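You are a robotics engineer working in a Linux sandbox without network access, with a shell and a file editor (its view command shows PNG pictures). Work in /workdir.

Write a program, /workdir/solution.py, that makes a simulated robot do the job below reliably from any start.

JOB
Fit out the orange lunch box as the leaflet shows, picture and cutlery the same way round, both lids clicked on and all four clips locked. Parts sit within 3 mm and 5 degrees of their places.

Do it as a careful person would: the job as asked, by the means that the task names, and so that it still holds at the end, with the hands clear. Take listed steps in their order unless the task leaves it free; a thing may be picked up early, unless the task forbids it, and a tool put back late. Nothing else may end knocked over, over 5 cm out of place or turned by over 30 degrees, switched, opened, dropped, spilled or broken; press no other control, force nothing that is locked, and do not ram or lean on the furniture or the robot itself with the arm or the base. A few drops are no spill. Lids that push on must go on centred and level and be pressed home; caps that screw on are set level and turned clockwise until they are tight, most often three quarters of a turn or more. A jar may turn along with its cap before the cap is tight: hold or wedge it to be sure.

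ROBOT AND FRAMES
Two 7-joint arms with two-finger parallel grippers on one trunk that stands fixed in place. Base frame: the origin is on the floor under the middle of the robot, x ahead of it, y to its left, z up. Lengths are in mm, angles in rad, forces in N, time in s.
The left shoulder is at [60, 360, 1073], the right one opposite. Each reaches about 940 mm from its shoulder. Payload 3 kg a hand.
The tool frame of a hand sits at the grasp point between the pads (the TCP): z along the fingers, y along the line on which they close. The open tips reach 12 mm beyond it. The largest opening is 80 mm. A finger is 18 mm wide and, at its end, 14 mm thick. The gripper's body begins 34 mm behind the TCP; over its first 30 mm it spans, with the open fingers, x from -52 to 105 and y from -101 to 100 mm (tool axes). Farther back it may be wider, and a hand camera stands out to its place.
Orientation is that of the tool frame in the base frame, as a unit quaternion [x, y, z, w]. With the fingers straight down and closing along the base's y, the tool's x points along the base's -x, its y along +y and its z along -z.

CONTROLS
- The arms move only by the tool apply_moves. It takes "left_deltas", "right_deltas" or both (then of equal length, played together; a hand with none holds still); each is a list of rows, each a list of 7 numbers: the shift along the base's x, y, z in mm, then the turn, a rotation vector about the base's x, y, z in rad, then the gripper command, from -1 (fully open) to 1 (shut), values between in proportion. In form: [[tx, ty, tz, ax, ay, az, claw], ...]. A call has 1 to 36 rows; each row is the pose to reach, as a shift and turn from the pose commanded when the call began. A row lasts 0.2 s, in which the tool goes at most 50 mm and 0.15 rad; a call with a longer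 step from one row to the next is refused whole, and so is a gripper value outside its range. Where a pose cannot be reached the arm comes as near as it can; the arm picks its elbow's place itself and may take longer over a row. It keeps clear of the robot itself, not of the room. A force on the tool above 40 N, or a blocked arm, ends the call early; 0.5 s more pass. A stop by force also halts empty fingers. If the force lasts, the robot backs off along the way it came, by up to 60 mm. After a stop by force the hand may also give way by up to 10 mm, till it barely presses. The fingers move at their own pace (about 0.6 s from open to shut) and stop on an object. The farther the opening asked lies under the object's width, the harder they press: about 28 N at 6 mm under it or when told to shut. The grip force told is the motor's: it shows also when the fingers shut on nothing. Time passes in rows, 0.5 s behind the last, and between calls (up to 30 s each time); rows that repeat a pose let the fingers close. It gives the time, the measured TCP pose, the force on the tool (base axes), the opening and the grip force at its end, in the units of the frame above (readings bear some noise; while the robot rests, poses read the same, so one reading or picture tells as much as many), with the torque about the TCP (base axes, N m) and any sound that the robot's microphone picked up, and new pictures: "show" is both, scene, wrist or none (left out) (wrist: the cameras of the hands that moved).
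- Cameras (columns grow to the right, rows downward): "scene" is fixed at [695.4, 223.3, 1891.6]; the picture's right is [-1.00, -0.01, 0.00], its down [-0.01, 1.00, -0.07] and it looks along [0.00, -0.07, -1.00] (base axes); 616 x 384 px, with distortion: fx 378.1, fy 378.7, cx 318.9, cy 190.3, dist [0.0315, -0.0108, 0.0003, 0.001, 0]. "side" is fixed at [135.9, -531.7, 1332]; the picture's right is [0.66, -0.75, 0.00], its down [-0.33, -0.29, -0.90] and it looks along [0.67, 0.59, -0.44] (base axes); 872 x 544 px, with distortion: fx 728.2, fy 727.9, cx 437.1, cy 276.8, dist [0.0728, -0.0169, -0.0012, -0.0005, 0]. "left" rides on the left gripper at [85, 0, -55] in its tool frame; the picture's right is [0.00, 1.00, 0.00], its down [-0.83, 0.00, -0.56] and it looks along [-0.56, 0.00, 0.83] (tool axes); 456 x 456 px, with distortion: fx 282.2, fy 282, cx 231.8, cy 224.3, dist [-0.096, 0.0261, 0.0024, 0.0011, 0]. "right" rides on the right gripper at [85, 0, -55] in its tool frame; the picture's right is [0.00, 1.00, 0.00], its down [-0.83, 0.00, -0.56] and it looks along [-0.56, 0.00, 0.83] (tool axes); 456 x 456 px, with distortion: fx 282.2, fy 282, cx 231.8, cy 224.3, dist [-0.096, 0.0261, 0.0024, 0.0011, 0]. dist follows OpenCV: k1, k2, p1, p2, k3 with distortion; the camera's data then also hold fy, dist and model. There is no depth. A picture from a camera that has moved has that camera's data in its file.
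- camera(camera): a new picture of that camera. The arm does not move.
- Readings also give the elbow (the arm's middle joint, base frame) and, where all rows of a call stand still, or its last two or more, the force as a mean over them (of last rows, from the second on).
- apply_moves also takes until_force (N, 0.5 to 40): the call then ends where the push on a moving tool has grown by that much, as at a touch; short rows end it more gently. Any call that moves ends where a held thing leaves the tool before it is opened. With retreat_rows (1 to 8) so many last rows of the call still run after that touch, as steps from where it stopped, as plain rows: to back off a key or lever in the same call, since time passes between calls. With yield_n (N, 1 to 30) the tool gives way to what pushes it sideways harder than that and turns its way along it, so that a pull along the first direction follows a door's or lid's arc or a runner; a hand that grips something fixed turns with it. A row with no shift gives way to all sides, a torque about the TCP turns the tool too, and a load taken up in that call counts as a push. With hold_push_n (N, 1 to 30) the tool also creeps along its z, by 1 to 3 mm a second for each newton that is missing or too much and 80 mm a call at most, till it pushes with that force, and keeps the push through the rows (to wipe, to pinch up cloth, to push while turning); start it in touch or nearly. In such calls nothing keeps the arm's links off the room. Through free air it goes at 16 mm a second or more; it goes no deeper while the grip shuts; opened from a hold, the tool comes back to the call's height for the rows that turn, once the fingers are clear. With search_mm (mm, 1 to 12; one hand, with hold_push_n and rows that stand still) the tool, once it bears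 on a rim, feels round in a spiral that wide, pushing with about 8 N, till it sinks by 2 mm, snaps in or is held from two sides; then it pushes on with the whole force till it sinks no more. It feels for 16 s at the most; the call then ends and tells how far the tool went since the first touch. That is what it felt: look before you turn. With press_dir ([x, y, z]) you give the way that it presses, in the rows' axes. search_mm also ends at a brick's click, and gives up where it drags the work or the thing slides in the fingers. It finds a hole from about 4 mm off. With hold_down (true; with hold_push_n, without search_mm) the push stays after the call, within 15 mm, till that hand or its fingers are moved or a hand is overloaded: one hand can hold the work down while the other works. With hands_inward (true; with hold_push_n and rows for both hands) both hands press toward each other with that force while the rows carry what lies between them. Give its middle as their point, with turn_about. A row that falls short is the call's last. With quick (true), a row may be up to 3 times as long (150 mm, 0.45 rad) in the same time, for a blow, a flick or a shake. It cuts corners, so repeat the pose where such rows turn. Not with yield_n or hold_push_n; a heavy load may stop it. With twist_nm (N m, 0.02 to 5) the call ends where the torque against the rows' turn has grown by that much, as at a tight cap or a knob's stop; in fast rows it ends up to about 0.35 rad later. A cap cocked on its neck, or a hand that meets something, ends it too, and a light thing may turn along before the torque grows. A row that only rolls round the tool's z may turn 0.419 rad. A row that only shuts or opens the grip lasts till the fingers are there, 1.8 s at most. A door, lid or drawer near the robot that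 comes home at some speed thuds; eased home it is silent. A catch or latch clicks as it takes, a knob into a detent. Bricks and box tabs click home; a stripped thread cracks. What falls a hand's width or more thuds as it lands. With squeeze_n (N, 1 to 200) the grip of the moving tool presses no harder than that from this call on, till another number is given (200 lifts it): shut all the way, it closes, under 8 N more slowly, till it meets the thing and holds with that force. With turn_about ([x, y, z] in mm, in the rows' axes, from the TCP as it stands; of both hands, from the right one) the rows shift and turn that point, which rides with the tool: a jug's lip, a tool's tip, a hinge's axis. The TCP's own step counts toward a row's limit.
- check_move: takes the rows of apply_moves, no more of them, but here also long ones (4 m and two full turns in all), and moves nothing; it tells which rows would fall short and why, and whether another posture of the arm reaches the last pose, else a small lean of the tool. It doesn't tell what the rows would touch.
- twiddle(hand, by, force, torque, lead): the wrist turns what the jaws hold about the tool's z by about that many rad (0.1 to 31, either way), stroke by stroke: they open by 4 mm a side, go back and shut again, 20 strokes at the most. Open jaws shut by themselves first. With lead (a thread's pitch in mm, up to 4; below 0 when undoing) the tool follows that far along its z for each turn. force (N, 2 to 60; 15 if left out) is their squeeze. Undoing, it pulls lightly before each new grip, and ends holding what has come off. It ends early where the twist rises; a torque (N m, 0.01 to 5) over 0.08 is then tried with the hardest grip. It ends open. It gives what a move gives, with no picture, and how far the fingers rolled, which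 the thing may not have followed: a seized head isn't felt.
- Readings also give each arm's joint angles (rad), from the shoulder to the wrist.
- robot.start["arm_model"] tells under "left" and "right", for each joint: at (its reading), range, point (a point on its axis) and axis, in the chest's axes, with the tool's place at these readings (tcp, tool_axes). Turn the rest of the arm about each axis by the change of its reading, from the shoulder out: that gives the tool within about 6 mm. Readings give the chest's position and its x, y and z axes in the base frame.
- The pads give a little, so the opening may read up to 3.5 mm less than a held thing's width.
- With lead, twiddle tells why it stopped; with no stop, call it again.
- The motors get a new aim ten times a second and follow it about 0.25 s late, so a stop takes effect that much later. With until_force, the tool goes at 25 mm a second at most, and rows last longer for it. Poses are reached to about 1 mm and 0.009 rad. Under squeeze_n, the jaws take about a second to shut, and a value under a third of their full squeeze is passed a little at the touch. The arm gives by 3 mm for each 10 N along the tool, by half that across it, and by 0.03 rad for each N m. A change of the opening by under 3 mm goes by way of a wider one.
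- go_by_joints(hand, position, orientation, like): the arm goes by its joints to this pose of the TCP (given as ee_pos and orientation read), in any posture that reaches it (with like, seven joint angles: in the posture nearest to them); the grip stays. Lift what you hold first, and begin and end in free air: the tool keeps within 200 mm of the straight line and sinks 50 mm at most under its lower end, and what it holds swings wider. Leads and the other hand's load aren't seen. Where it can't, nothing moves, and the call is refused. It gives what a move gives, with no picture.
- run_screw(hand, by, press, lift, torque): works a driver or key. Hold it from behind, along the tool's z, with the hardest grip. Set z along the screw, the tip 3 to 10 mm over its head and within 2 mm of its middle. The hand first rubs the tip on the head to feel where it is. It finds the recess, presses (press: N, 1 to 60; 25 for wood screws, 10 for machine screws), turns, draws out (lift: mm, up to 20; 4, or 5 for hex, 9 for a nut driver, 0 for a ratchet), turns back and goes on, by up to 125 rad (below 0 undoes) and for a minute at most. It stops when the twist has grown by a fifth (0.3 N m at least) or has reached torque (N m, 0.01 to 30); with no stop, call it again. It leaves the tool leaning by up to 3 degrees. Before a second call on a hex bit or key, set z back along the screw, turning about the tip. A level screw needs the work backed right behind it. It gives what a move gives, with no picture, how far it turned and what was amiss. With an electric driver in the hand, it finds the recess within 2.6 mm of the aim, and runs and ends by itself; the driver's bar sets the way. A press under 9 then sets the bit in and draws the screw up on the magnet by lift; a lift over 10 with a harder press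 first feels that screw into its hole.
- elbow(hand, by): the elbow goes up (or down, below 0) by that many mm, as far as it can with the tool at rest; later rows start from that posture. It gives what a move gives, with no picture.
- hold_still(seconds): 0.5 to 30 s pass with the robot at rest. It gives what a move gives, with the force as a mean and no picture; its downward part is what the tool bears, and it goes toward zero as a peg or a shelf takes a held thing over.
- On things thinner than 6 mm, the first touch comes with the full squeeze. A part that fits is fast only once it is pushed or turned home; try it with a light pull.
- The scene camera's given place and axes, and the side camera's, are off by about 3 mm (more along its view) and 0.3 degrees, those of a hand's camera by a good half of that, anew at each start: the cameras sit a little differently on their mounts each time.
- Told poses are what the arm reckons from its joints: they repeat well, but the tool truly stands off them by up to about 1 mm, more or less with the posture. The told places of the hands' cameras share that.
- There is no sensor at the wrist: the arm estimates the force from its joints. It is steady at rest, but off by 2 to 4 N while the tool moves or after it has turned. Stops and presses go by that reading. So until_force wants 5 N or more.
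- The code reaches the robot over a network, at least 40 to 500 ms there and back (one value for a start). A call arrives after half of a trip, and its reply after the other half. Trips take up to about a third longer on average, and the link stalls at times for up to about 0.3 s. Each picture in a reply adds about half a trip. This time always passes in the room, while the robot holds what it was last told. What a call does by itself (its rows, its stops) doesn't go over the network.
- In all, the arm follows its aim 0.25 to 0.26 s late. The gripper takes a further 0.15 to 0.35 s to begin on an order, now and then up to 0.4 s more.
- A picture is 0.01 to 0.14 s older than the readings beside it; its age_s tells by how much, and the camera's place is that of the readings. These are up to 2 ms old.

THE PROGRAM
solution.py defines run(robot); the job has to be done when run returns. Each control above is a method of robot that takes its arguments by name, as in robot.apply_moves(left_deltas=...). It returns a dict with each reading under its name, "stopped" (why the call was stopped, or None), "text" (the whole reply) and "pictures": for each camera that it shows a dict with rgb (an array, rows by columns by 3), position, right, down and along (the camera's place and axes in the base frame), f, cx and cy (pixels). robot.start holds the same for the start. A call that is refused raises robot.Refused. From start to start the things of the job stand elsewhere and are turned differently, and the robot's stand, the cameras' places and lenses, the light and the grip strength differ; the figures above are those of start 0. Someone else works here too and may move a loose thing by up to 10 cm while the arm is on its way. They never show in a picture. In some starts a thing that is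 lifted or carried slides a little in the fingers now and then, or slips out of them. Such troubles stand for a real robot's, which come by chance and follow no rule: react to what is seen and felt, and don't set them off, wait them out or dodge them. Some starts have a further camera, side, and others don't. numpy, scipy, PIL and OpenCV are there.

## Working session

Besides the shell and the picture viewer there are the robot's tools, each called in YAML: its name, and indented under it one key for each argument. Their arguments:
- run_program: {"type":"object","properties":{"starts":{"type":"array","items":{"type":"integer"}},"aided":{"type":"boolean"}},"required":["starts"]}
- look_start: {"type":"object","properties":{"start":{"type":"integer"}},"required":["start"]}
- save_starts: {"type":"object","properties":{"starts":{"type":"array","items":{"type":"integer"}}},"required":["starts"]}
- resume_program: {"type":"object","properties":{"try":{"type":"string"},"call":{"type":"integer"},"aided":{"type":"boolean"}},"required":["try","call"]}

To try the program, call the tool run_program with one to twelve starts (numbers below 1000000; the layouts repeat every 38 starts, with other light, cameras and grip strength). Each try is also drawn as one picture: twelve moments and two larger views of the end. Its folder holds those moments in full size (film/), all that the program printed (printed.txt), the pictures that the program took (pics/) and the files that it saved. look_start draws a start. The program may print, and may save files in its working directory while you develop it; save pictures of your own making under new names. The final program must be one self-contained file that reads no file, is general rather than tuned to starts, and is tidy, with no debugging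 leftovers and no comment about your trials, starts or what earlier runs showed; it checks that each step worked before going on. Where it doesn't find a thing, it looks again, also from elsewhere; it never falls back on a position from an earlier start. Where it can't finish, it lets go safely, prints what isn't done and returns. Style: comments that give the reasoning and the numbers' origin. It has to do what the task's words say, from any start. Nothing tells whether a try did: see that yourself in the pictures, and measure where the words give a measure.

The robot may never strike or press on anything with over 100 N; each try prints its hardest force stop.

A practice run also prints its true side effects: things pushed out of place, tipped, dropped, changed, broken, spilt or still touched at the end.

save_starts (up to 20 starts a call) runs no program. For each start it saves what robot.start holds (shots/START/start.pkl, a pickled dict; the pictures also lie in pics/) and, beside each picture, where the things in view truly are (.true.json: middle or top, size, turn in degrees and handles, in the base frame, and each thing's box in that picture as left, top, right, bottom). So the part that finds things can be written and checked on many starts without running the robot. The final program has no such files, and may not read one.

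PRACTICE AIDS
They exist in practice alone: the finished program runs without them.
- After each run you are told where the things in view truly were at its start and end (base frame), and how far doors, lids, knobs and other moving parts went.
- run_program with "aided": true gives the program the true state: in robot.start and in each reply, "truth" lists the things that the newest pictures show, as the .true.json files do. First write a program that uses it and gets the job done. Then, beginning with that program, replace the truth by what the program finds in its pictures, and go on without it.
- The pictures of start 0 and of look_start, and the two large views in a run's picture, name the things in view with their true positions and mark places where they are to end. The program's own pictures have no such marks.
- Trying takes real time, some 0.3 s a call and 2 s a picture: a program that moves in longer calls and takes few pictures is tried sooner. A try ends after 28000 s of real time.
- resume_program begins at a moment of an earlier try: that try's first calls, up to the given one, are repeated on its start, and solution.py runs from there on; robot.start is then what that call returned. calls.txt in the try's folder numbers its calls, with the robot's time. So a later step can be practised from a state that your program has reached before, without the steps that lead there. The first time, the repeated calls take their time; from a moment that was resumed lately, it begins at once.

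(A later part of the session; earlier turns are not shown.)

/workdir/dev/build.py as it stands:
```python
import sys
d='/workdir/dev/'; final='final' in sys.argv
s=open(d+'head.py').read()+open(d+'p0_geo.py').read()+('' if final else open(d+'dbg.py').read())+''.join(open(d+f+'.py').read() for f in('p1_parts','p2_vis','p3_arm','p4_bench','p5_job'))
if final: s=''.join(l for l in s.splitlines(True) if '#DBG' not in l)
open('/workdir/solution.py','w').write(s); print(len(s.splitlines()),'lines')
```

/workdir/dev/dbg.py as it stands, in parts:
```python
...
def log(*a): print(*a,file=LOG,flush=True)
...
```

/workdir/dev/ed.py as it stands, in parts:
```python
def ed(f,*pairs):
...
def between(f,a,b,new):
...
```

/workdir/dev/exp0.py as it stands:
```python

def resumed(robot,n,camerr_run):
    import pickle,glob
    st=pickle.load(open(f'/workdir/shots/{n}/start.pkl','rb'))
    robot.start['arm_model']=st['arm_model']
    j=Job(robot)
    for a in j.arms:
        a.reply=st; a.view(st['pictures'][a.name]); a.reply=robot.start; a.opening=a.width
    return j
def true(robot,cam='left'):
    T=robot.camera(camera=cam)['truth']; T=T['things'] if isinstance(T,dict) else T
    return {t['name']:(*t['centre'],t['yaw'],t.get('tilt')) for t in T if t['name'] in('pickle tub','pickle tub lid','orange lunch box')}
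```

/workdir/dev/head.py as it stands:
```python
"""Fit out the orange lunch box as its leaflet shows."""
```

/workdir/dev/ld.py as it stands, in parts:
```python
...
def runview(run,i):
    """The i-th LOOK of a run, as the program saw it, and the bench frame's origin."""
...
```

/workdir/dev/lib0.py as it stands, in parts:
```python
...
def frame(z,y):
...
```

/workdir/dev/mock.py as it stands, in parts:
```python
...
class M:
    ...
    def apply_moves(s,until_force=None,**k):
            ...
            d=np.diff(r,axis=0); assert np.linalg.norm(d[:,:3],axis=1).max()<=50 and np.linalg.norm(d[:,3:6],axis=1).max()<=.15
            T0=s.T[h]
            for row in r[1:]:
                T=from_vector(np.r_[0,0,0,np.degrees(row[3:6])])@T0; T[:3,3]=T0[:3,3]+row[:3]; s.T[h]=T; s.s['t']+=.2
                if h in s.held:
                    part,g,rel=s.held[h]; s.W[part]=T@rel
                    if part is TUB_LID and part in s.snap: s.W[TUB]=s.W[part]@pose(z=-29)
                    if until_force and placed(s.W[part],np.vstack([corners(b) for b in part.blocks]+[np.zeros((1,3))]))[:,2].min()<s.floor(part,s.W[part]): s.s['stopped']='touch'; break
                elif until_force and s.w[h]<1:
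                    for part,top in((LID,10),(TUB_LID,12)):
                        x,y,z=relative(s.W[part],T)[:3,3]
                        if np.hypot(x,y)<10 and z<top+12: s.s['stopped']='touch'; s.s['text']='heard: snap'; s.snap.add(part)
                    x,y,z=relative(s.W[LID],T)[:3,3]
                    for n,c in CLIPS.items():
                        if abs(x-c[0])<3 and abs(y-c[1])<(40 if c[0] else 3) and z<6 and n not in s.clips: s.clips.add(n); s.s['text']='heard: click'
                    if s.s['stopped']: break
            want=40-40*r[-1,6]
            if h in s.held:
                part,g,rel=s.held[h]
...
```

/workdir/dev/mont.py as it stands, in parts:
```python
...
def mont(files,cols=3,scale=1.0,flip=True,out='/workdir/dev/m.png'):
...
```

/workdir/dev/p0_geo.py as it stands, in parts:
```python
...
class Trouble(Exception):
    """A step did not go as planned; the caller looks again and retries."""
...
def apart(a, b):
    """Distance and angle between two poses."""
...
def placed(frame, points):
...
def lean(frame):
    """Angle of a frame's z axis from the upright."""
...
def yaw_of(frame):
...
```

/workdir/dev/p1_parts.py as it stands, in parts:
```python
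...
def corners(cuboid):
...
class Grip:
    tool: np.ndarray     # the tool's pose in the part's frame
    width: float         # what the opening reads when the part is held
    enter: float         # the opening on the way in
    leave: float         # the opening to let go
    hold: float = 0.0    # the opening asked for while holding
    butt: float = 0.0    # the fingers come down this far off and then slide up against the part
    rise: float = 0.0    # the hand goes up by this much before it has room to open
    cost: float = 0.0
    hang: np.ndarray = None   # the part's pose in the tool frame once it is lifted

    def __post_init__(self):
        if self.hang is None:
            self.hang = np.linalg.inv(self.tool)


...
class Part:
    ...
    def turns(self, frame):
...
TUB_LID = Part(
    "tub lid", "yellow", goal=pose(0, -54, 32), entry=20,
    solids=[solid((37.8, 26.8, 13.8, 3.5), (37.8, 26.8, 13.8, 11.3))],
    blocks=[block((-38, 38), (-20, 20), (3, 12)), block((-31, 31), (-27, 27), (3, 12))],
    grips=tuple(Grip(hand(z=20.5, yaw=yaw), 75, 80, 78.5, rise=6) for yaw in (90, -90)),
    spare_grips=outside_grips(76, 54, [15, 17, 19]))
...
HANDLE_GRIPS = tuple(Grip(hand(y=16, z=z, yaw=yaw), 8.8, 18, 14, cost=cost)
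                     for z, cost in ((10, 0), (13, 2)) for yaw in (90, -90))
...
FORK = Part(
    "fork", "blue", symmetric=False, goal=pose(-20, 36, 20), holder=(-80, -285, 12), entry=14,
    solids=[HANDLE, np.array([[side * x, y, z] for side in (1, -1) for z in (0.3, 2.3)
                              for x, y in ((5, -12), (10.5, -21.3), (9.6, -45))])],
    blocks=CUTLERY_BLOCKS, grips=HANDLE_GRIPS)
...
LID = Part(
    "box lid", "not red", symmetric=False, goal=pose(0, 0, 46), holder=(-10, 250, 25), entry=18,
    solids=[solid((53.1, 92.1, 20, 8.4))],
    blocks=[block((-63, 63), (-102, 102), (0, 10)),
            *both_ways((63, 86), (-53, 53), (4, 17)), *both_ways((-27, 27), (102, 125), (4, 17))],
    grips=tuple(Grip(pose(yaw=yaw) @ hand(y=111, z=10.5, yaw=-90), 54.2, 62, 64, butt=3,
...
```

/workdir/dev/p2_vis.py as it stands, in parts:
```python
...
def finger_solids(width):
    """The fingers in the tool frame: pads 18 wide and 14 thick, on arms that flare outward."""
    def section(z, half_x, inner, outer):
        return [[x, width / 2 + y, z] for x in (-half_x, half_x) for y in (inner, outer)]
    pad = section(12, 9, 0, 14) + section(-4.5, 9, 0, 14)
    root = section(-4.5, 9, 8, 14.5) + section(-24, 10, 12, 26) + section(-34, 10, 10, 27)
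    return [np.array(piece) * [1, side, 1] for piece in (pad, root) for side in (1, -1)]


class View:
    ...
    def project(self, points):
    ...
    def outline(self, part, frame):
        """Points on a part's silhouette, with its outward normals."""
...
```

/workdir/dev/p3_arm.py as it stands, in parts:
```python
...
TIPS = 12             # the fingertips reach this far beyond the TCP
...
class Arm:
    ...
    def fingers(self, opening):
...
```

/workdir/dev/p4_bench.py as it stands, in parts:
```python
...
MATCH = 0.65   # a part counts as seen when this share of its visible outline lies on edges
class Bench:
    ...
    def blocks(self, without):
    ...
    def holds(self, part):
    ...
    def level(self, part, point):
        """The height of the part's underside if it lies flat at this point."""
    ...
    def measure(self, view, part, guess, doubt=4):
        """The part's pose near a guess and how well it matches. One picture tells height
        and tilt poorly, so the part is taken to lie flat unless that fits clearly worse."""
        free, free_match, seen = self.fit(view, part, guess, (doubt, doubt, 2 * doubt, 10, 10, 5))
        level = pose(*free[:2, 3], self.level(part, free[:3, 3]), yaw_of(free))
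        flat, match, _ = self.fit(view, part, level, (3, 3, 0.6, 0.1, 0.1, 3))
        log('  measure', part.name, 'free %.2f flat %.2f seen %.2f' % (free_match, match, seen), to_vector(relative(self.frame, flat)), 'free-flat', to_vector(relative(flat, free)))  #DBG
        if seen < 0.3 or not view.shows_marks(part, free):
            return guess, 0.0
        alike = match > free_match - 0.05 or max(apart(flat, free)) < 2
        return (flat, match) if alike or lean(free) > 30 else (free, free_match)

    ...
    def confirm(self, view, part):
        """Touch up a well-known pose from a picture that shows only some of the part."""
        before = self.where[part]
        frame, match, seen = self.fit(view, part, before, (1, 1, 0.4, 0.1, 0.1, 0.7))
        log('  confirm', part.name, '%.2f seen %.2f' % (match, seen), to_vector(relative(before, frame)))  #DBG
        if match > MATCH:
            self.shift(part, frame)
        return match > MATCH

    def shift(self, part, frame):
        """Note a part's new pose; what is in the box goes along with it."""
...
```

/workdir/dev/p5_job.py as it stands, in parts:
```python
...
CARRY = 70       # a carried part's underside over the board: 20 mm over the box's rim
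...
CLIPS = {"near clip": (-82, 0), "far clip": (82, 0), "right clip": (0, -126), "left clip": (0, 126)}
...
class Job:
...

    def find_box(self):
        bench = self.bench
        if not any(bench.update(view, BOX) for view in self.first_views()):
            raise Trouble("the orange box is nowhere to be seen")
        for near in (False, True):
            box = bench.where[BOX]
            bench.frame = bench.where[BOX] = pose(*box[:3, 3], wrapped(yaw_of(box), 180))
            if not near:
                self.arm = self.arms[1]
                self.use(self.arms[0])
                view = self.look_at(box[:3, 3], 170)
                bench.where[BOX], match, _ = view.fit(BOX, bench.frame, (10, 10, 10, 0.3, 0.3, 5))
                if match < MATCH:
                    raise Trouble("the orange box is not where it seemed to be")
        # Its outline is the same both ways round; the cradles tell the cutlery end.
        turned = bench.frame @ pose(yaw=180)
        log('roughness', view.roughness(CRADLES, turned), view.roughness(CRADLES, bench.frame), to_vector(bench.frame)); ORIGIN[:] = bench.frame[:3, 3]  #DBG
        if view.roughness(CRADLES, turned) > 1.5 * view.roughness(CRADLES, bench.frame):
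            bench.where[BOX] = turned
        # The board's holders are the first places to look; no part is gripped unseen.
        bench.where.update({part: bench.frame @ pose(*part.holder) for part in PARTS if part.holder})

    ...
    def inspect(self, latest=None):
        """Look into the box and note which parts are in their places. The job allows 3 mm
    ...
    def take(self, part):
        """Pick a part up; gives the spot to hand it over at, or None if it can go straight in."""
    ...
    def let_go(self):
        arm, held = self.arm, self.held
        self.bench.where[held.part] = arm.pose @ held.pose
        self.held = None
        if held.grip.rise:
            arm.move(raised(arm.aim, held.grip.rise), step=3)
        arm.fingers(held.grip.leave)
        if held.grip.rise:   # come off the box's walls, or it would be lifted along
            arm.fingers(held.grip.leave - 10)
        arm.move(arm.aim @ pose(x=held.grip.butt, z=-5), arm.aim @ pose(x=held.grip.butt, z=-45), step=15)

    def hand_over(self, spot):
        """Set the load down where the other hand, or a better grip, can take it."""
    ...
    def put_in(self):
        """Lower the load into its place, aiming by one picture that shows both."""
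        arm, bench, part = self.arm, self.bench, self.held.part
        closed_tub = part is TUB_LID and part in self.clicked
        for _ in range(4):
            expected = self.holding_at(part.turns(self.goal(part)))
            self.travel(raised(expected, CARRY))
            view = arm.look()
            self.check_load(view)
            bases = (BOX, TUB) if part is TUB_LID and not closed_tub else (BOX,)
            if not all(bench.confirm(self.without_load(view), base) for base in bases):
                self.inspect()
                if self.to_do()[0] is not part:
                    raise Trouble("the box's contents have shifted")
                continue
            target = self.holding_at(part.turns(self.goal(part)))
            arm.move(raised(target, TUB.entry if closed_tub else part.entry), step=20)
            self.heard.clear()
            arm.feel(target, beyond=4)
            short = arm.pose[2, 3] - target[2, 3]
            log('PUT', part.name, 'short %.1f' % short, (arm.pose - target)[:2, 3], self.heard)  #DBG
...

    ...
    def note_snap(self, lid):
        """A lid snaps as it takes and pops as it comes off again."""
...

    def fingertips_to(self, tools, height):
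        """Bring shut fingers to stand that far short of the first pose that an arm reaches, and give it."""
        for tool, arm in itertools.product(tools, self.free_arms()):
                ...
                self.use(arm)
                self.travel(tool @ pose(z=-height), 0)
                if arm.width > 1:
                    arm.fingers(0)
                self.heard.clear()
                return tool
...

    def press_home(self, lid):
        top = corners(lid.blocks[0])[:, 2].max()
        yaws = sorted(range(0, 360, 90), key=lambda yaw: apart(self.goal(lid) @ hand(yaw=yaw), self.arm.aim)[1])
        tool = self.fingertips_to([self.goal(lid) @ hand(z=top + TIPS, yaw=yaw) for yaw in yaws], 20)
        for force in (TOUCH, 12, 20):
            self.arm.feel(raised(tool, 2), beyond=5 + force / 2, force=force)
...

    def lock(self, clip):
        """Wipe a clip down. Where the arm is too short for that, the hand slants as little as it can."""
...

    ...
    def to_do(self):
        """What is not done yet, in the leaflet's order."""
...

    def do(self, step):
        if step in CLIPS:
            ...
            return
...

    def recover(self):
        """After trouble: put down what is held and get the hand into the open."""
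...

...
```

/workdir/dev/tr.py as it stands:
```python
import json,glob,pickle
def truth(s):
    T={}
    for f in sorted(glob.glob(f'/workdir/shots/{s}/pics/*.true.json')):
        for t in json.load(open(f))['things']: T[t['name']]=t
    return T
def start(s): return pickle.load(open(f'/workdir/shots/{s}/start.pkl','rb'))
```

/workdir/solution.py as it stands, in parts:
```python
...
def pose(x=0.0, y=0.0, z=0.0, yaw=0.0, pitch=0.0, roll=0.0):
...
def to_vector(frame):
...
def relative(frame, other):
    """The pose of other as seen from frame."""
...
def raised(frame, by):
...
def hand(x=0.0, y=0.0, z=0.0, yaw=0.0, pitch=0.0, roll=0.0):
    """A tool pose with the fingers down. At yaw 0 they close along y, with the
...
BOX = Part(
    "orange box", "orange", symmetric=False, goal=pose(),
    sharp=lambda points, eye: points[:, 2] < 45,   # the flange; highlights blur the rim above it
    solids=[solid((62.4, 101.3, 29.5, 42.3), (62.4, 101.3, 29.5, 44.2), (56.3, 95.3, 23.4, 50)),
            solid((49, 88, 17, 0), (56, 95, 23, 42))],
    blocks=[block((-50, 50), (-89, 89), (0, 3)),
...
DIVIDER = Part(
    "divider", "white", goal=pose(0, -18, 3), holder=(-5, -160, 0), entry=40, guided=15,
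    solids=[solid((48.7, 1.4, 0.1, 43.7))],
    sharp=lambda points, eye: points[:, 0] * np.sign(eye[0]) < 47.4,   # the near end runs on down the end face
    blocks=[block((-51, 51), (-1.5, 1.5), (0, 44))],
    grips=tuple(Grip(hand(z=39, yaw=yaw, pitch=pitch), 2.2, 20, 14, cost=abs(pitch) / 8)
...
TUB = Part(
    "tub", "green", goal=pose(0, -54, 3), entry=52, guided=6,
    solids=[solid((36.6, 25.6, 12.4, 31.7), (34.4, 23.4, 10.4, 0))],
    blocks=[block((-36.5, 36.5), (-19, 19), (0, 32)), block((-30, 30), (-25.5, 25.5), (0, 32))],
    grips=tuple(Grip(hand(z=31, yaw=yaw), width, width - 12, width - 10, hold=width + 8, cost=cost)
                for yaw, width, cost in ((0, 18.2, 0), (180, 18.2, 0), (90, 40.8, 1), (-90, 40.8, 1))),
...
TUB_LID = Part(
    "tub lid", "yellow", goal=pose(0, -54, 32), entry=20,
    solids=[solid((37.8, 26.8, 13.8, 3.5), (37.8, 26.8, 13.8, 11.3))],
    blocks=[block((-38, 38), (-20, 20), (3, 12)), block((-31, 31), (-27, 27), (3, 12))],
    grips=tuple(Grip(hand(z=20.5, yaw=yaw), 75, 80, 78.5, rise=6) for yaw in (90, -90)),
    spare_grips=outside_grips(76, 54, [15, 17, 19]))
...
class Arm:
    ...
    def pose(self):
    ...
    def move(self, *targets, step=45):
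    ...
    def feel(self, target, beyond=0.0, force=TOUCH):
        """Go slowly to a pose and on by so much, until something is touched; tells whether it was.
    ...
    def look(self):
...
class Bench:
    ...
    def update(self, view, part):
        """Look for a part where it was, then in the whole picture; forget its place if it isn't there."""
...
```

```bash
cd /workdir/dev; ./lg 021 | grep -A36 -m1 "LOOK 14" | sed 's/| spoon.*| tlid/| tlid/; s/| lid.*| box/| box/' | cut -c1-170; cat > t.py <<'EOF'
from ld import *
mont([runview('021',i)[0].file for i in (15,16)],2,1.2)
EOF
python3 t.py
```

```text
 LOOK 14 | div 686 167 794 y0 t0 | tub 684 131 788 y1 t0 | tlid 595 5 775 y-90 t0 | box 685 185 794 y0 t0
 measure tub lid free 0.88 flat 0.87 seen 1.00 [-88.6 -179.9 0.2 0 0 90.3] free-flat [0.1 0.5 -0.7 1.2 0.5 0.3]
 132.6 l [-88.8 -179.8 44.7] e22 yaw -179.4 [0.2 -0.2] err [0.2 -0.1 0.1] F -0.4 -0.6 -1.1 w 80.0 0.2
 135.6 l [-88.7 -179.8 20.2] e23 yaw -179.9 [-0.1 -0.1] err [0.3 -0.1 -0.4] F -1.2 0.2 0.5 w 80.0 0.0
 137.3 l [-88.6 -179.8 20.3] e23 yaw -179.9 [-0.1 -0.1] err [0.4 0 -0.3] F -0.8 0.0 0.4 w 74.7 43.7
 138.5 l [-89.3 -179.6 40.7] e23 yaw -179.9 [-0.1 -0.] err [-0.3 0.2 0.1] F 0.1 -0.2 0.0 w 74.7 43.9
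 139.7 l [-89.1 -180.4 95.] e20 yaw -179.9 [-0.1 -0.] err [-0.1 -0.7 -0.6] F -0.4 0.1 -0.4 w 74.7 44.0
 143.0 l [0.3 -54.3 122.4] e-23 yaw -89.7 [0.2 0.] err [0.3 -0.2 0.1] F -1.2 0.4 0.1 w 74.7 43.9
 LOOK 15 | div 686 167 794 y0 t0 | tub 684 131 788 y1 t0 | tlid 684 130 878 y0 t1 | box 685 185 794 y0 t0
 in hand tub lid 0.98 seen 0.81 [0.3 0.2 -1. 1.1 -0.3 0.] off nominal [-0.1 0.3 -1.3 1.1 -0.3 0.]
 confirm orange box 0.99 seen 0.42 [0.3 0.1 0.3 0 0 -0.1]
 confirm tub 1.00 seen 1.00 [-0.4 1.2 -0.1 0 0 0.1]
 144.4 l [-0.3 -53.3 71.1] e-24 yaw -89.0 [0.4 -1.4] err [0.2 -0.1 -0.4] F -1.4 0.8 0.9 w 74.7 44.1
 148.2 l [0.5 -53.2 51.5] e-24 yaw -89.0 [0.4 -1.4] err [1. 0 4.] F 1.0 1.2 0.0 w 74.7 43.7 TOUCH14
PUT tub lid short 0.0 [1. -0.] []
 149.4 l [-0.4 -53.5 57.1] e-23 yaw -89.0 [0.4 -1.4] err [-0.9 -0.3 -0.4] F 1.2 0.5 -2.0 w 74.7 44.2
 150.7 l [-0.3 -53.6 57.1] e-24 yaw -89.0 [0.4 -1.4] err [0.1 -0.1 0.] F 1.1 0.5 -2.1 w 77.9 0.0
 151.9 l [-0.3 -53.6 57.1] e-24 yaw -89.1 [0.7 -1.] err [0.1 -0.1 0.] F 0.9 0.6 -1.5 w 67.8 0.1
 153.3 l [-1.7 -53.5 102.7] e-22 yaw -89.2 [0.7 -1.] err [-0.2 0.3 0.6] F 1.5 -0.8 -1.5 w 67.8 0.0
 154.7 l [-0.3 -53.2 76.3] e-21 yaw -89.7 [-0.1 0.2] err [0 0.2 -0.] F 1.0 0.0 -0.1 w 0.0 33.5
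 158.3 l [0.5 -53.6 57.2] e-20 yaw -89.6 [-0.1 0.1] err [0.8 -0.2 6.9] F -1.3 1.4 1.6 w 0.0 34.0 heard: snap TOUCH15
PRESS tub lid short 0.9 ['snap']
 159.3 l [-0.7 -53. 67.9] e-20 yaw -89.6 [-0.1 0.2] err [-0.4 0.3 -0.4] F -1.0 0.8 0.4 w 0.0 34.3
 162.5 l [0.6 -0.8 159.7] e-54 yaw 0.1 [0.2 0.1] err [-0.1 -0.5 -0.5] F -0.6 2.2 0.3 w 80.0 0.0
 LOOK 16 | div 685 166 794 y0 t0 | tub 690 131 788 y0 t0 | tlid 691 131 807 y1 t0 | box 684 185 794 y0 t0
 measure orange box free 0.97 flat 0.97 seen 1.00 [-0.6 -0.7 0 0 0 -0.4] free-flat [-0.2 0 0.1 0.1 0.3 0.]
 measure tub lid free 0.79 flat 0.96 seen 1.00 [6.3 -54.6 32.4 0 0 -178.9] free-flat [7.4 -3.2 7.4 -6.6 7.8 3.1]
INSPECT tub lid 7.3 mm 1.5 deg [7.3 0.2 0.4 0.1 0 -178.5]
 measure divider free 0.99 flat 0.98 seen 1.00 [0.5 -19. 3.2 0 0 -0.4] free-flat [-2.6 -0.6 3.9 -1.3 -2.1 0.2]
INSPECT divider 1.3 mm 0.1 deg [1.3 -0.3 0.1 0 0 -0.]
STEP tub lid
PLAN tub lid left [0 0 15. 0 0 180.] 53 [-75. -165. 0 0 0 120.]
 164.5 l [6. -54.7 128.2] e-55 yaw 0.9 [0.2 0.2] err [-0.2 -0.1 0.8] F 0.1 3.3 2.5 w 68.0 0.0
 LOOK 17 | div 685 166 794 y0 t0 | tub 690 131 788 y0 t0 | tlid 691 131 807 y1 t0 | box 684 185 794 y0 t0
 measure tub lid free 0.96 flat 0.93 seen 1.00 [4.9 -54.1 33.4 0.1 0 -179.1] free-flat [-0.3 0 -0.1 0 1. -0.1]
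 165.8 l [5.1 -53.5 72.1] e-57 yaw 0.9 [0.1 0.2] err [0.4 0.6 -0.3] F -0.5 2.9 0.7 w 68.0 0.0
 167.5 l [5.1 -53.7 62.6] e-57 yaw 0.8 [0.1 0.2] err [0.4 0.4 14.2] F 1.4 0.4 1.0 w 67.8 0.1 TOUCH6
```

View /workdir/dev/m.png

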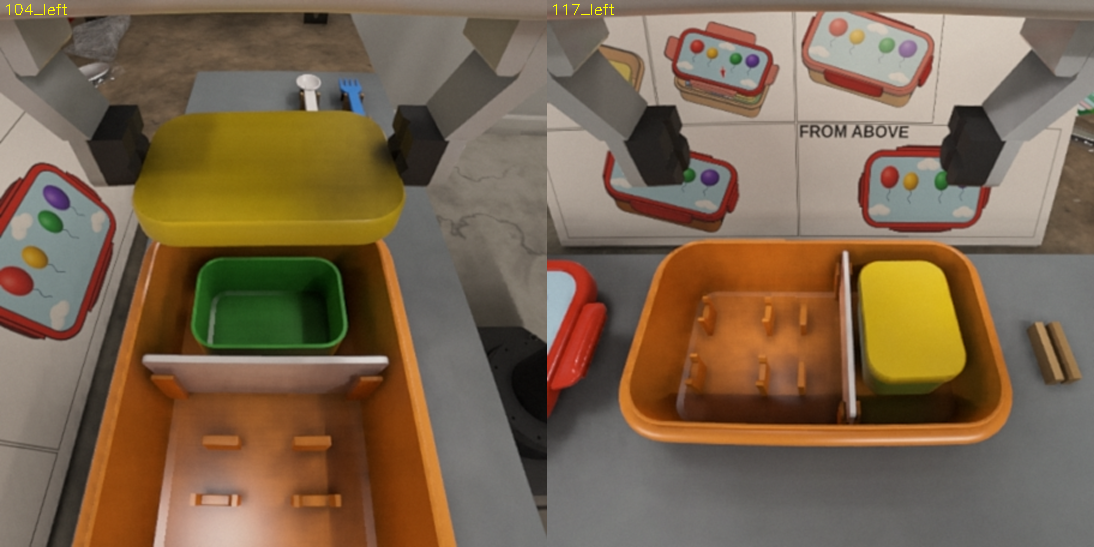

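```bash
cd /workdir/dev; grep -n "162\.[56]" ../runs/021_start2/calls.txt; grep roughness ../runs/02[01]*/log.txt; python3 build.py; cat exp0.py >> ../solution.py; cat >> ../solution.py <<'EOF'

def run(robot):
    j=resumed(robot,2,''); a=j.arms[0]; B=pose(684.5,185,769); ORIGIN[:]=B[:3,3]; b=j.bench; b.frame=B
    b.where={BOX:B,DIVIDER:B@DIVIDER.goal,TUB:B@pose(6)@TUB.goal,TUB_LID:B@pose(6)@TUB_LID.goal}
    def see():
        a.opening=80; a.move(B@hand(0,0,160)); v=a.look(); b.update(v,BOX); b.update(v,TUB_LID)
        print('box',to_vector(relative(B,b.where[BOX])),'lid',to_vector(relative(b.where[BOX]@TUB_LID.goal,b.where[TUB_LID])),*true(robot).values())
    see()
    for goal,deep in ((pose(),1.0),(pose(-3,3,0,5),1.5),(pose(),0.6),(pose(),1.0)):
        t=b.where[TUB_LID]@hand(z=24,yaw=-90); a.opening=30; a.move(raised(t,30)); a.move(raised(t,6)); a.feel(t,beyond=4)
        print('top',a.pose[2,3]-769-12)
        d=b.where[BOX]@TUB_LID.goal@goal@np.linalg.inv(b.where[TUB_LID]); s=raised(a.aim,-deep); e=d@s; e[2,3]=s[2,3]
        a.move(s,e,step=1); print(a.reply['left_ft_force']); a.move(raised(a.aim,30),step=5); see()
    a.opening=0
    for x,y,z in ((0,-2,50),(-80,0,0),(-75,-150,0),(40,-220,0)):
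        if z: continue
        a.move(B@hand(x,y,100)); a.move(B@hand(x,y,20)); a.feel(B@hand(x,y,12),beyond=4); print('board',a.pose[2,3]-12);a.move(B@hand(x,y,100))
EOF
```

```text
93:93 162.5 s apply_moves
94:94 162.6 s camera
../runs/020_start23/log.txt:roughness 0.005977623 0.019695478 [684.6 235.6 768.3   0.    0.   -0. ]
../runs/021_start2/log.txt:roughness 0.0052072485 0.018307216 [683.9 185.1 768.7   0.    0.   -0.1]
1224 lines
```

resume_program:
  try: "021_start2"
  call: 93
  aided: true

```text
start 2: the program ran to its end; ended at 238 s after 47 calls; force stops 0; side effects: none; picture: runs/022_start2/film.png
truly, at the start (base frame, mm): lunch box divider middle [680.0, 25.0, 791.0], turned -90.0 degrees; pickle tub middle [721.0, -50.0, 785.0], turned -90.0 degrees; small spoon middle [647.0, -100.0, 784.0], turned -90.0 degrees; small fork middle [605.0, -100.0, 783.0], turned -90.0 degrees; pickle tub lid middle [641.0, -207.0, 773.0], turned 152.0 degrees; balloon lunch box lid middle [675.0, 435.0, 799.0], turned -90.0 degrees; orange lunch box middle [685.0, 185.0, 794.0], turned -90.0 degrees; orange lunch box right end clip middle [675.0, 322.0, 805.0], turned to 110.0 degrees (shut 0.0, open 110.0); lunch box work board middle [665.0, 185.0, 779.0], turned -90.0 degrees; purple lunch box left end clip middle [695.0, -430.0, 932.0], turned to -0.0 degrees (shut 0.0, open 110.0); lunch box leaflet middle [879.0, 199.0, 893.0], turned -90.0 degrees; orange lunch box near side clip middle [600.0, 435.0, 805.0], turned to 110.0 degrees (shut 0.0, open 110.0); purple lunch box near side clip middle [636.0, -533.0, 932.0], turned to -0.0 degrees (shut 0.0, open 110.0); purple lunch box lid middle [700.0, -530.0, 941.0], turned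 -87.0 degrees; orange lunch box far side clip middle [750.0, 435.0, 805.0], turned to 110.0 degrees (shut 0.0, open 110.0); purple lunch box middle [700.0, -530.0, 915.0], turned -87.0 degrees
truly, at the end (base frame, mm): lunch box divider middle [685.0, 166.0, 794.0], turned -90.0 degrees; pickle tub middle [683.0, 131.0, 788.0], turned -91.0 degrees; small spoon middle [647.0, -100.0, 784.0], turned -90.0 degrees; small fork middle [605.0, -100.0, 783.0], turned -90.0 degrees; pickle tub lid middle [683.0, 131.0, 807.0], turned -90.0 degrees; balloon lunch box lid middle [675.0, 435.0, 799.0], turned -90.0 degrees; orange lunch box middle [684.0, 185.0, 794.0], turned -90.0 degrees; wrapped steel spoon middle [938.0, -154.0, 764.0], turned -127.0 degrees; lunch box work board middle [665.0, 185.0, 779.0], turned -90.0 degrees; lunch box leaflet middle [879.0, 199.0, 893.0], turned -90.0 degrees; purple lunch box near side clip middle [636.0, -533.0, 932.0], turned to -0.0 degrees (shut 0.0, open 110.0); purple lunch box left end clip middle [695.0, -430.0, 932.0], turned to -0.0 degrees (shut 0.0, open 110.0); purple lunch box lid middle [700.0, -530.0, 941.0], turned -87.0 degrees; polythene bag middle [915.0, -301.0, 773.0], its own corners [[918.0, -221.0, 785.0], [969.0, -333.0, 774.0], [930.0, -374.0, 760.0], [956.0, -258.0, 772.0]], 53% lying open; purple lunch box middle [700.0, -530.0, 915.0], turned -87.0 degrees; pink lunch box right end clip middle [1017.0, 166.0, 870.0], turned to -0.0 degrees (shut 0.0, open 110.0)
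truly, parts that move: orange lunch box right end clip turns from 0 (shut) to 110 (open) degrees: 110 at the start, 109.9 to 110 on the way, 109.9 at the end; purple lunch box left end clip turns from 0 (shut) to 110 (open) degrees: -0 at the start, -0 to -0 on the way, -0 at the end; orange lunch box near side clip turns from 0 (shut) to 110 (open) degrees: 110 at the start, 109.9 to 110 on the way, 109.9 at the end; purple lunch box near side clip turns from 0 (shut) to 110 (open) degrees: -0 at the start, -0 to -0 on the way, -0 at the end; orange lunch box far side clip turns from 0 (shut) to 110 (open) degrees: 110 at the start, 109.9 to 110 on the way, 109.9 at the end; pink lunch box right end clip turns from 0 (shut) to 110 (open) degrees: -0 at the start, -0 to -0 on the way, -0 at the end; orange lunch box left end clip turns from 0 (shut) to 110 (open) degrees: 110 at the start, 110 to 110 on the way, 110 at the end; right bench cupboard door turns from 0 (shut) to 108 (open) degrees: 0 at the start, 0 to 0 on the way, 0 at the end
box [-1.4 -0.2 -0.3  0.   0.1 -0.5] lid [ 6.9  0.3  0.7  0.  -0.1  1.3] (690.0, 131.0, 788.0, -90.0, 0) (691.0, 131.0, 807.0, -89.0, 0) (684.0, 185.0, 794.0, -90.0, 0)
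top 44.700000000000045
[0.7, 0.2, 2.6]
box [-2.  -0.5 -0.3  0.   0.1 -0.5] lid [ 0.8 -0.8  0.4 -0.  -0.  -0.1] (684.0, 130.0, 788.0, -91.0, 0) (684.0, 130.0, 807.0, -91.0, 0) (684.0, 185.0, 794.0, -90.0, 0)
top 44.799999999999955
[2.3, 0.2, 4.0]
box [-1.4 -1.5 -0.3  0.   0.  -0.5] lid [-3.6  3.3  0.4 -0.  -0.   4.6] (680.0, 134.0, 788.0, -87.0, 0) (680.0, 134.0, 807.0, -86.0, 0) (684.0, 185.0, 794.0, -90.0, 0)
top 44.60000000000002
[0.0, 1.3, 3.4]
box [-1.3 -0.7 -0.3 -0.   0.1 -0.5] lid [-0.5 -0.1  0.3  0.  -0.   0.1] (683.0, 131.0, 788.0, -91.0, 0) (683.0, 131.0, 807.0, -90.0, 0) (684.0, 185.0, 794.0, -90.0, 0)
top 44.700000000000045
[0.3, 0.2, 2.9]
box [-1.7 -0.5 -0.4  0.   0.1 -0.5] lid [ 0.1 -0.1  0.5 -0.  -0.   0.3] (683.0, 131.0, 788.0, -91.0, 0) (683.0, 131.0, 807.0, -90.0, 0) (684.0, 185.0, 794.0, -90.0, 0)
board 769.0
board 769.0
board 769.1
```

```bash
cd /workdir/dev; cat > t.py <<'EOF'
from ed import *
ed('p1_parts.py','''    rise: float = 0.0    # the hand goes up by this much before it has room to open
''','',', 78.5, rise=6)',', 79)','goal=pose(0, -54, 32), entry=20','goal=pose(0, -54, 32.6), entry=20')
ed('p2_vis.py','''    pad = section(12, 9, 0, 14) + section(-4.5, 9, 0, 14)
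    root = section(-4.5, 9, 8, 14.5)''','''    pad = section(12, 9, 0, 14) + section(-4.5, 9, 0, 17)
    root = section(-4.5, 9, 8, 17)''')
ed('p4_bench.py','''        log('  measure\'''','''        flat[2] = level[2]
        log('  measure\'''','''        if match > MATCH:
            self.shift(part, frame)
''','''        if match > MATCH:
            self.shift(part, pose(*frame[:2, 3], before[2, 3], yaw_of(frame)))
''','flat[2] = level[2]','flat = pose(*flat[:2, 3], level[2, 3], yaw_of(flat))')
ed('p5_job.py','''        if held.grip.rise:
            arm.move(raised(arm.aim, held.grip.rise), step=3)
        arm.fingers(held.grip.leave)
        if held.grip.rise:   # come off the box's walls, or it would be lifted along
            arm.fingers(held.grip.leave - 10)
''','''        if held.part is TUB_LID and self.bench.holds(TUB_LID):
            # The fingers have room to open only 5 mm higher. There they meet the box's
            # rim, and must come off it again or they would lift the box.
            arm.move(raised(arm.aim, self.bench.frame[2, 3] + 58 - arm.aim[2, 3]), step=3)
            arm.fingers(held.grip.leave)
            arm.fingers(held.grip.leave - 3.2)
        else:
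            arm.fingers(held.grip.leave)
''','''        closed_tub = part is TUB_LID and part in self.clicked
''','',' and not closed_tub else',' else','TUB.entry if closed_tub else part.entry','part.entry',
'''    def lock(self''','''    def slide_tub_lid(self):
        """No finger fits beside the tub's lid, but two fingertips on top take it along,
        and the tub too once it has clicked. The arm's give turns 1 mm into 3 N."""
        arm, lid = self.arm, self.bench.where[TUB_LID]
        goal = min(TUB_LID.turns(self.goal(TUB_LID)), key=lambda frame: apart(frame, lid)[1])
        lid = pose(*lid[:3, 3], yaw_of(lid))
        arm.feel(self.fingertips_on(TUB_LID, lid, opening=20), beyond=6)
        start = raised(arm.aim, -1)
        end = goal @ relative(lid, start)
        arm.move(start, raised(end, (start - end)[2, 3]), step=1)
        arm.move(raised(arm.aim, 20), step=5)
        self.note_snap(TUB_LID)

    def lock(self''','''    def press_home(self, lid):
        top = corners(lid.blocks[0])[:, 2].max()
        yaws = sorted(range(0, 360, 90), key=lambda yaw: apart(self.goal(lid) @ hand(yaw=yaw), self.arm.aim)[1])
        tool = self.fingertips_to([self.goal(lid) @ hand(z=top + TIPS, yaw=yaw) for yaw in yaws], 20)
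''','''    def fingertips_on(self, lid, frame, opening=0):
        """The same for the middle of a lid's top, with the least turn of the hand."""
        top = corners(lid.blocks[0])[:, 2].max()
        tools = [frame @ hand(z=top + TIPS, yaw=yaw) for yaw in range(0, 360, 90)]
        return self.fingertips_to(sorted(tools, key=lambda tool: apart(tool, self.arm.aim)[1]), 20, opening)

    def press_home(self, lid):
        tool = self.fingertips_on(lid, self.goal(lid))
''','''tools, height):
        """Bring shut fingers to''','''tools, height, opening=0):
        """Bring the fingertips to''','''pose(z=-height), 0)
                if arm.width > 1:
                    arm.fingers(0)
''','''pose(z=-height), opening)
                if abs(arm.width - opening) > 2:
                    arm.fingers(opening)
''','''        # Its outline is the same''','''        bench.frame = bench.where[BOX] = raised(bench.frame, self.feel_board())
        # Its outline is the same''','''    def find_box(self):''','''    def feel_board(self):
        """How much higher the board is than it looked. The shallow grips need
        that to half a millimetre, which only a touch gives."""
        tool = self.fingertips_to([self.bench.frame @ hand(-95, 0, TIPS)], 15)
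        touched = self.arm.feel(tool, beyond=7)
        error = (self.arm.pose - tool)[2, 3]
        log('board', error)  #DBG
        self.arm.move(raised(tool, CARRY), step=25)
        return error if touched and abs(error) < 4 else 0.0

    def find_box(self):''')
between('p5_job.py','    def do(self','    def recover','''    def fetch(self, part):
        for _ in range(3):
            spot = self.take(part)
            if spot is None:
                return self.put_in()
            self.hand_over(spot)
        raise Trouble(f"no grip on the {part.name} fits into the box")

    def do(self, step):
        if step in CLIPS:
            self.lock(step)
            if not self.to_do():
                self.inspect()
            return
        at = self.bench.where.get(step)
        if step is TUB_LID and at is not None and apart(at, self.goal(step))[0] < 20 and lean(at) < 12:
            self.slide_tub_lid()
        elif step not in self.placed:
            self.fetch(step)
        if step in (TUB_LID, LID) and step not in self.clicked:
            self.press_home(step)
        self.inspect(latest=step)

''')
ed('mock.py','''                elif until_force and s.w[h]<1:
''','''                elif until_force and s.w[h]<1:
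                    if T[2,3]<781: s.s['stopped']='touch'
''')
EOF
python3 t.py; python3 build.py; python3 mock.py 2 2>&1 | grep -v "fitted out" | uniq | cut -c1-200
```

```text
1259 lines
Not done: tub lid, fork, spoon, box lid, near clip, far clip, right clip, left clip
2 divider 0.7 tub 0.2 tub lid 0.3 fork 326.7 spoon 326.3 box lid 251.1 calls 89 pics 18 8 s
```

run_program:
  starts: [2]
  aided: true

```text
start 2: the program ran to its end; ended at 328 s after 207 calls; force stops 0; side effects: none; picture: runs/023_start2/film.png
truly, at the start (base frame, mm): lunch box divider middle [680.0, 25.0, 791.0], turned -90.0 degrees; pickle tub middle [721.0, -50.0, 785.0], turned -90.0 degrees; small spoon middle [647.0, -100.0, 784.0], turned -90.0 degrees; small fork middle [605.0, -100.0, 783.0], turned -90.0 degrees; pickle tub lid middle [641.0, -207.0, 773.0], turned 152.0 degrees; balloon lunch box lid middle [675.0, 435.0, 799.0], turned -90.0 degrees; orange lunch box middle [685.0, 185.0, 794.0], turned -90.0 degrees; orange lunch box right end clip middle [675.0, 322.0, 805.0], turned to 110.0 degrees (shut 0.0, open 110.0); lunch box work board middle [665.0, 185.0, 779.0], turned -90.0 degrees; purple lunch box left end clip middle [695.0, -430.0, 932.0], turned to -0.0 degrees (shut 0.0, open 110.0); lunch box leaflet middle [879.0, 199.0, 893.0], turned -90.0 degrees; orange lunch box near side clip middle [600.0, 435.0, 805.0], turned to 110.0 degrees (shut 0.0, open 110.0); purple lunch box near side clip middle [636.0, -533.0, 932.0], turned to -0.0 degrees (shut 0.0, open 110.0); purple lunch box lid middle [700.0, -530.0, 941.0], turned -87.0 degrees; orange lunch box far side clip middle [750.0, 435.0, 805.0], turned to 110.0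 degrees (shut 0.0, open 110.0); purple lunch box middle [700.0, -530.0, 915.0], turned -87.0 degrees
truly, at the end (base frame, mm): lunch box divider middle [684.0, 167.0, 794.0], turned -90.0 degrees; pickle tub middle [683.0, 130.0, 788.0], turned -90.0 degrees; small spoon middle [647.0, -100.0, 784.0], turned -90.0 degrees; small fork middle [663.0, 219.0, 791.0], turned -90.0 degrees; pickle tub lid middle [683.0, 130.0, 807.0], turned 90.0 degrees; balloon lunch box lid middle [675.0, 435.0, 799.0], turned -90.0 degrees; purple lunch box near side clip middle [636.0, -533.0, 932.0], turned to -0.0 degrees (shut 0.0, open 110.0); orange lunch box near side clip middle [600.0, 435.0, 805.0], turned to 109.9 degrees (shut 0.0, open 110.0); purple lunch box left end clip middle [695.0, -430.0, 932.0], turned to -0.0 degrees (shut 0.0, open 110.0); purple lunch box lid middle [700.0, -530.0, 941.0], turned -87.0 degrees; purple lunch box middle [700.0, -530.0, 915.0], turned -87.0 degrees; orange lunch box left end clip middle [675.0, 548.0, 805.0], turned to 109.9 degrees (shut 0.0, open 110.0); orange lunch box right end clip middle [675.0, 322.0, 805.0], turned to 109.9 degrees (shut 0.0, open 110.0); orange lunch box far side clip middle [750.0, 435.0, 805.0], turned to 109.9 degrees (shut 0.0, open 110.0); lunch box work board middle [665.0, 185.0, 779.0], turned -90.0 degrees
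truly, parts that move: orange lunch box right end clip turns from 0 (shut) to 110 (open) degrees: 110 at the start, 109.9 to 110 on the way, 109.9 at the end; purple lunch box left end clip turns from 0 (shut) to 110 (open) degrees: -0 at the start, -0 to -0 on the way, -0 at the end; orange lunch box near side clip turns from 0 (shut) to 110 (open) degrees: 110 at the start, 109.9 to 110 on the way, 109.9 at the end; purple lunch box near side clip turns from 0 (shut) to 110 (open) degrees: -0 at the start, -0 to -0 on the way, -0 at the end; orange lunch box far side clip turns from 0 (shut) to 110 (open) degrees: 110 at the start, 109.9 to 110 on the way, 109.9 at the end; pink lunch box right end clip turns from 0 (shut) to 110 (open) degrees: -0 at the start, -0 to -0 on the way, -0 at the end; orange lunch box left end clip turns from 0 (shut) to 110 (open) degrees: 110 at the start, 109.9 to 110 on the way, 109.9 at the end; right bench cupboard door turns from 0 (shut) to 108 (open) degrees: 0 at the start, 0 to 0 on the way, 0 at the end
Not done: fork, spoon, box lid, near clip, far clip, right clip, left clip
```

```bash
cd /workdir/dev; ./lg 023 | grep -E "^(STEP|INSPECT|PUT|PRESS|board|rough)" | head -32 | cut -c1-100;  ./lg 023 | grep -A26 -m1 "STEP fork" | sed 's/| div.*| fork/| fork/; s/| tlid.*| box/| box/' | cut -c1-150; grep -E "^(INSPECT|PUT|PRESS)" /tmp/mock/log.txt | tail -4
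```

```text
board -0.02309578014012459
roughness 0.005106076 0.018109795 [684. 184.6 769. 0 0 -0.1]
STEP divider
PUT divider short 0.1 [0.5 0.] []
INSPECT divider 0.7 mm 0.1 deg [0.7 0.3 0 0 0 0.1]
STEP tub
PUT tub short 0.3 [0.1 -0.2] []
INSPECT tub 0.9 mm 0.0 deg [-0.8 -0.3 0 0 0 0.]
INSPECT divider 0.5 mm 0.1 deg [0.5 0.2 0 0 0 0.1]
STEP tub lid
PUT tub lid short -0.6 [1.3 -0.5] []
PRESS tub lid short 0.3 ['snap']
INSPECT tub lid 0.8 mm 0.9 deg [0.4 -0.7 0 0 0 0.9]
INSPECT divider 0.7 mm 0.1 deg [0.6 0.3 0 0 0 0.1]
STEP fork
PUT fork short 1.7 [-0.2 -0.2] []
INSPECT fork 1.7 mm 0.3 deg [-0.2 -1.6 0 0 0 -0.3]
INSPECT tub lid 0.4 mm 1.0 deg [0 -0.4 0 0 0 1.]
INSPECT divider 0.5 mm 0.1 deg [0.3 0.4 0 0 0 0.1]
STEP fork
PUT fork short 1.5 [0.4 0.1] []
INSPECT fork 2.5 mm 0.4 deg [0.8 -2.3 0 0 0 -0.4]
INSPECT tub lid 0.7 mm 0.6 deg [0.3 -0.7 0 0 0 0.6]
INSPECT divider 0.7 mm 0.1 deg [0.7 0.1 0 0 0 0.1]
STEP fork
PUT fork short 2.4 [0.2 -0.3] []
PUT fork short 2.1 [0.6 0.4] []
PUT fork short 1.9 [0.8 -0.3] []
PUT fork short 1.6 [0.4 -0.2] []
INSPECT fork 2.0 mm 0.4 deg [0.8 -1.8 0 0 0 -0.4]
INSPECT tub lid 0.8 mm 2.5 deg [-0.6 -0.2 0.5 1.3 -1.7 1.3]
INSPECT divider 1.0 mm 0.1 deg [1. 0.2 0 0 0 0.1]
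STEP fork
PLAN fork left [0 16. 10 0 0 -90.] 8.8 None
 138.1 l [-80.4 -268.6 101.7] e44 yaw -90.0 [0 -0.] err [0.2 0.2 -0.3] F 0.6 0.4 0.5 w 18.4 0.0
 LOOK 13 | fork 605 -100 783 y0 t0 | box 684 185 794 y-1 t0
 measure fork free 0.88 flat 0.84 seen 1.00 [-78.9 -284.7 12. 0 0 -0.] free-flat [0 1.8 2.4 3.2 0.2 0.]
 139.5 l [-79.2 -268.7 45.4] e46 yaw -90.3 [0 0.2] err [0.3 -0.1 -0.6] F 0.6 -0.2 -0.1 w 18.4 0.0
 142.5 l [-80 -269.2 21.5] e45 yaw -90.3 [0 0.2] err [-0.5 -0.6 -0.5] F 0.4 -0.2 0.0 w 18.4 0.0
 143.7 l [-79.7 -269.5 22.4] e46 yaw -90.4 [-0.2 0.1] err [-0.1 -0.8 0.5] F -0.2 -0.8 1.7 w 8.7 44.5
 144.9 l [-79.7 -268. 42.1] e46 yaw -90.3 [-0.1 0.1] err [-0.1 0.7 0.2] F -0.4 0.0 -0.7 w 8.7 43.7
 146.1 l [-80 -268.5 97.] e44 yaw -90.3 [-0.1 0.1] err [-0.5 0.1 0.1] F -0.6 0.4 -1.6 w 8.7 44.2
 148.9 l [-20.7 50.6 101.] e36 yaw -90.3 [-0.1 0.1] err [-0.2 -0.8 0.6] F -0.1 0.1 0.1 w 8.7 44.3
 LOOK 14 | fork 663 220 862 y0 t0 | box 684 185 794 y-1 t0
 in hand fork 0.83 seen 0.50 [1.5 -0.2 -1.3 -0.1 1.4 0.] off nominal [2.4 -0.2 -0.9 -0.1 1.4 0.]
 confirm orange box 0.89 seen 0.91 [0 0.6 -0.8 0 0.1 -0.3]
 150.3 l [-19.8 50.6 43.8] e42 yaw -90.8 [-1.5 -0.1] err [0.2 0 0.6] F -1.0 0.4 -0.8 w 8.7 44.1
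 152.8 l [-20.2 50.4 30.9] e42 yaw -90.8 [-1.6 0.] err [-0.2 -0.2 5.7] F -0.7 0.0 1.7 w 8.7 43.9 TOUCH9
PUT fork short 1.7 [-0.2 -0.2] []
 154.0 l [-20.2 50.5 30.8] e41 yaw -90.8 [-1.6 0.] err [0 0.1 -0.1] F -0.4 0.1 1.3 w 13.7 0.2
 155.4 l [-20.2 51.6 75.2] e40 yaw -90.8 [-1.6 0.] err [0 -0.1 -0.7] F -0.5 0.7 0.0 w 13.7 0.0
 158.6 l [-0.9 1.4 160.2] e3 yaw 0.3 [-0.3 0.1] err [0.1 0.7 0.2] F 0.2 2.4 3.2 w 79.2 0.1
 LOOK 15 | fork 664 219 791 y-1 t0 | box 684 185 794 y-1 t0
 measure orange box free 0.98 flat 0.97 seen 1.00 [-1.6 -0.1 0 0 0 -0.6] free-flat [-0.2 0 -0.8 0.1 0.4 0.]
 measure fork free 0.90 flat 0.89 seen 1.00 [-21.4 34.4 20 0 0 -0.8] free-flat [1.3 0.1 -3. 4.9 -14.3 0.6]
INSPECT fork 1.7 mm 0.3 deg [-0.2 -1.6 0 0 0 -0.3]
 measure tub lid free 0.92 flat 0.89 seen 1.00 [-2.1 -54.6 32.6 0 0 0.4] free-flat [-0.9 0.3 0 1.2 -2.2 0.7]
INSPECT tub lid 0.4 mm 1.0 deg [0 -0.4 0 0 0 1.]
 measure divider free 0.98 flat 0.97 seen 1.00 [-1.5 -17.8 3. 0 0 -0.5] free-flat [-2.1 -0.6 3.2 -1.2 -1.3 0.1]
INSPECT tub lid 4.2 mm 2.5 deg [-2.4  1.   3.3 -1.8 -1.7 -0. ]
INSPECT divider 0.8 mm 0.0 deg [ 0.8  0.   0.   0.   0.  -0. ]
INSPECT tub lid 4.2 mm 2.5 deg [-2.4  1.   3.3 -1.8 -1.7 -0. ]
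INSPECT divider 0.8 mm 0.0 deg [ 0.8 -0.   0.   0.   0.  -0. ]
```

```bash
cd /workdir/dev; cat >> ld.py <<'EOF'
def overlay(v,part,F,k=3,half=(300,300),at=None):
    im=cv2.resize((v.rgb[:,:,::-1]*255).astype(np.uint8),None,fx=k,fy=k,interpolation=cv2.INTER_CUBIC)
    for p in v.project(v.outline(part,F)[0]): cv2.circle(im,tuple(((p+.5)*k).astype(int).tolist()),0,(0,255,255),1)
    c=(v.project(F[:3,3] if at is None else placed(F,at))*k).astype(int)-half; c=np.maximum(c,0)
    return im[c[1]:c[1]+2*half[1],c[0]:c[0]+2*half[0]][::-1,::-1]
EOF
cat > t.py <<'EOF'
from ld import *
v,B=runview('023',13); a=overlay(v,FORK,B@pose(-79,-284.7,12),3,(150,330))
v,B=runview('023',14); b=overlay(v,FORK,v.tool@pose(.8,0,.4)@HANDLE_GRIPS[1].hang,3,(220,330),(0,10,0))
v,B=runview('023',15); c=overlay(v,FORK,B@pose(-21.4,34.4,20,-.8),5,(330,330))
mont([np.hstack([a,b,c])],1,flip=False)
EOF
python3 t.py
```

```text
(no output)
```

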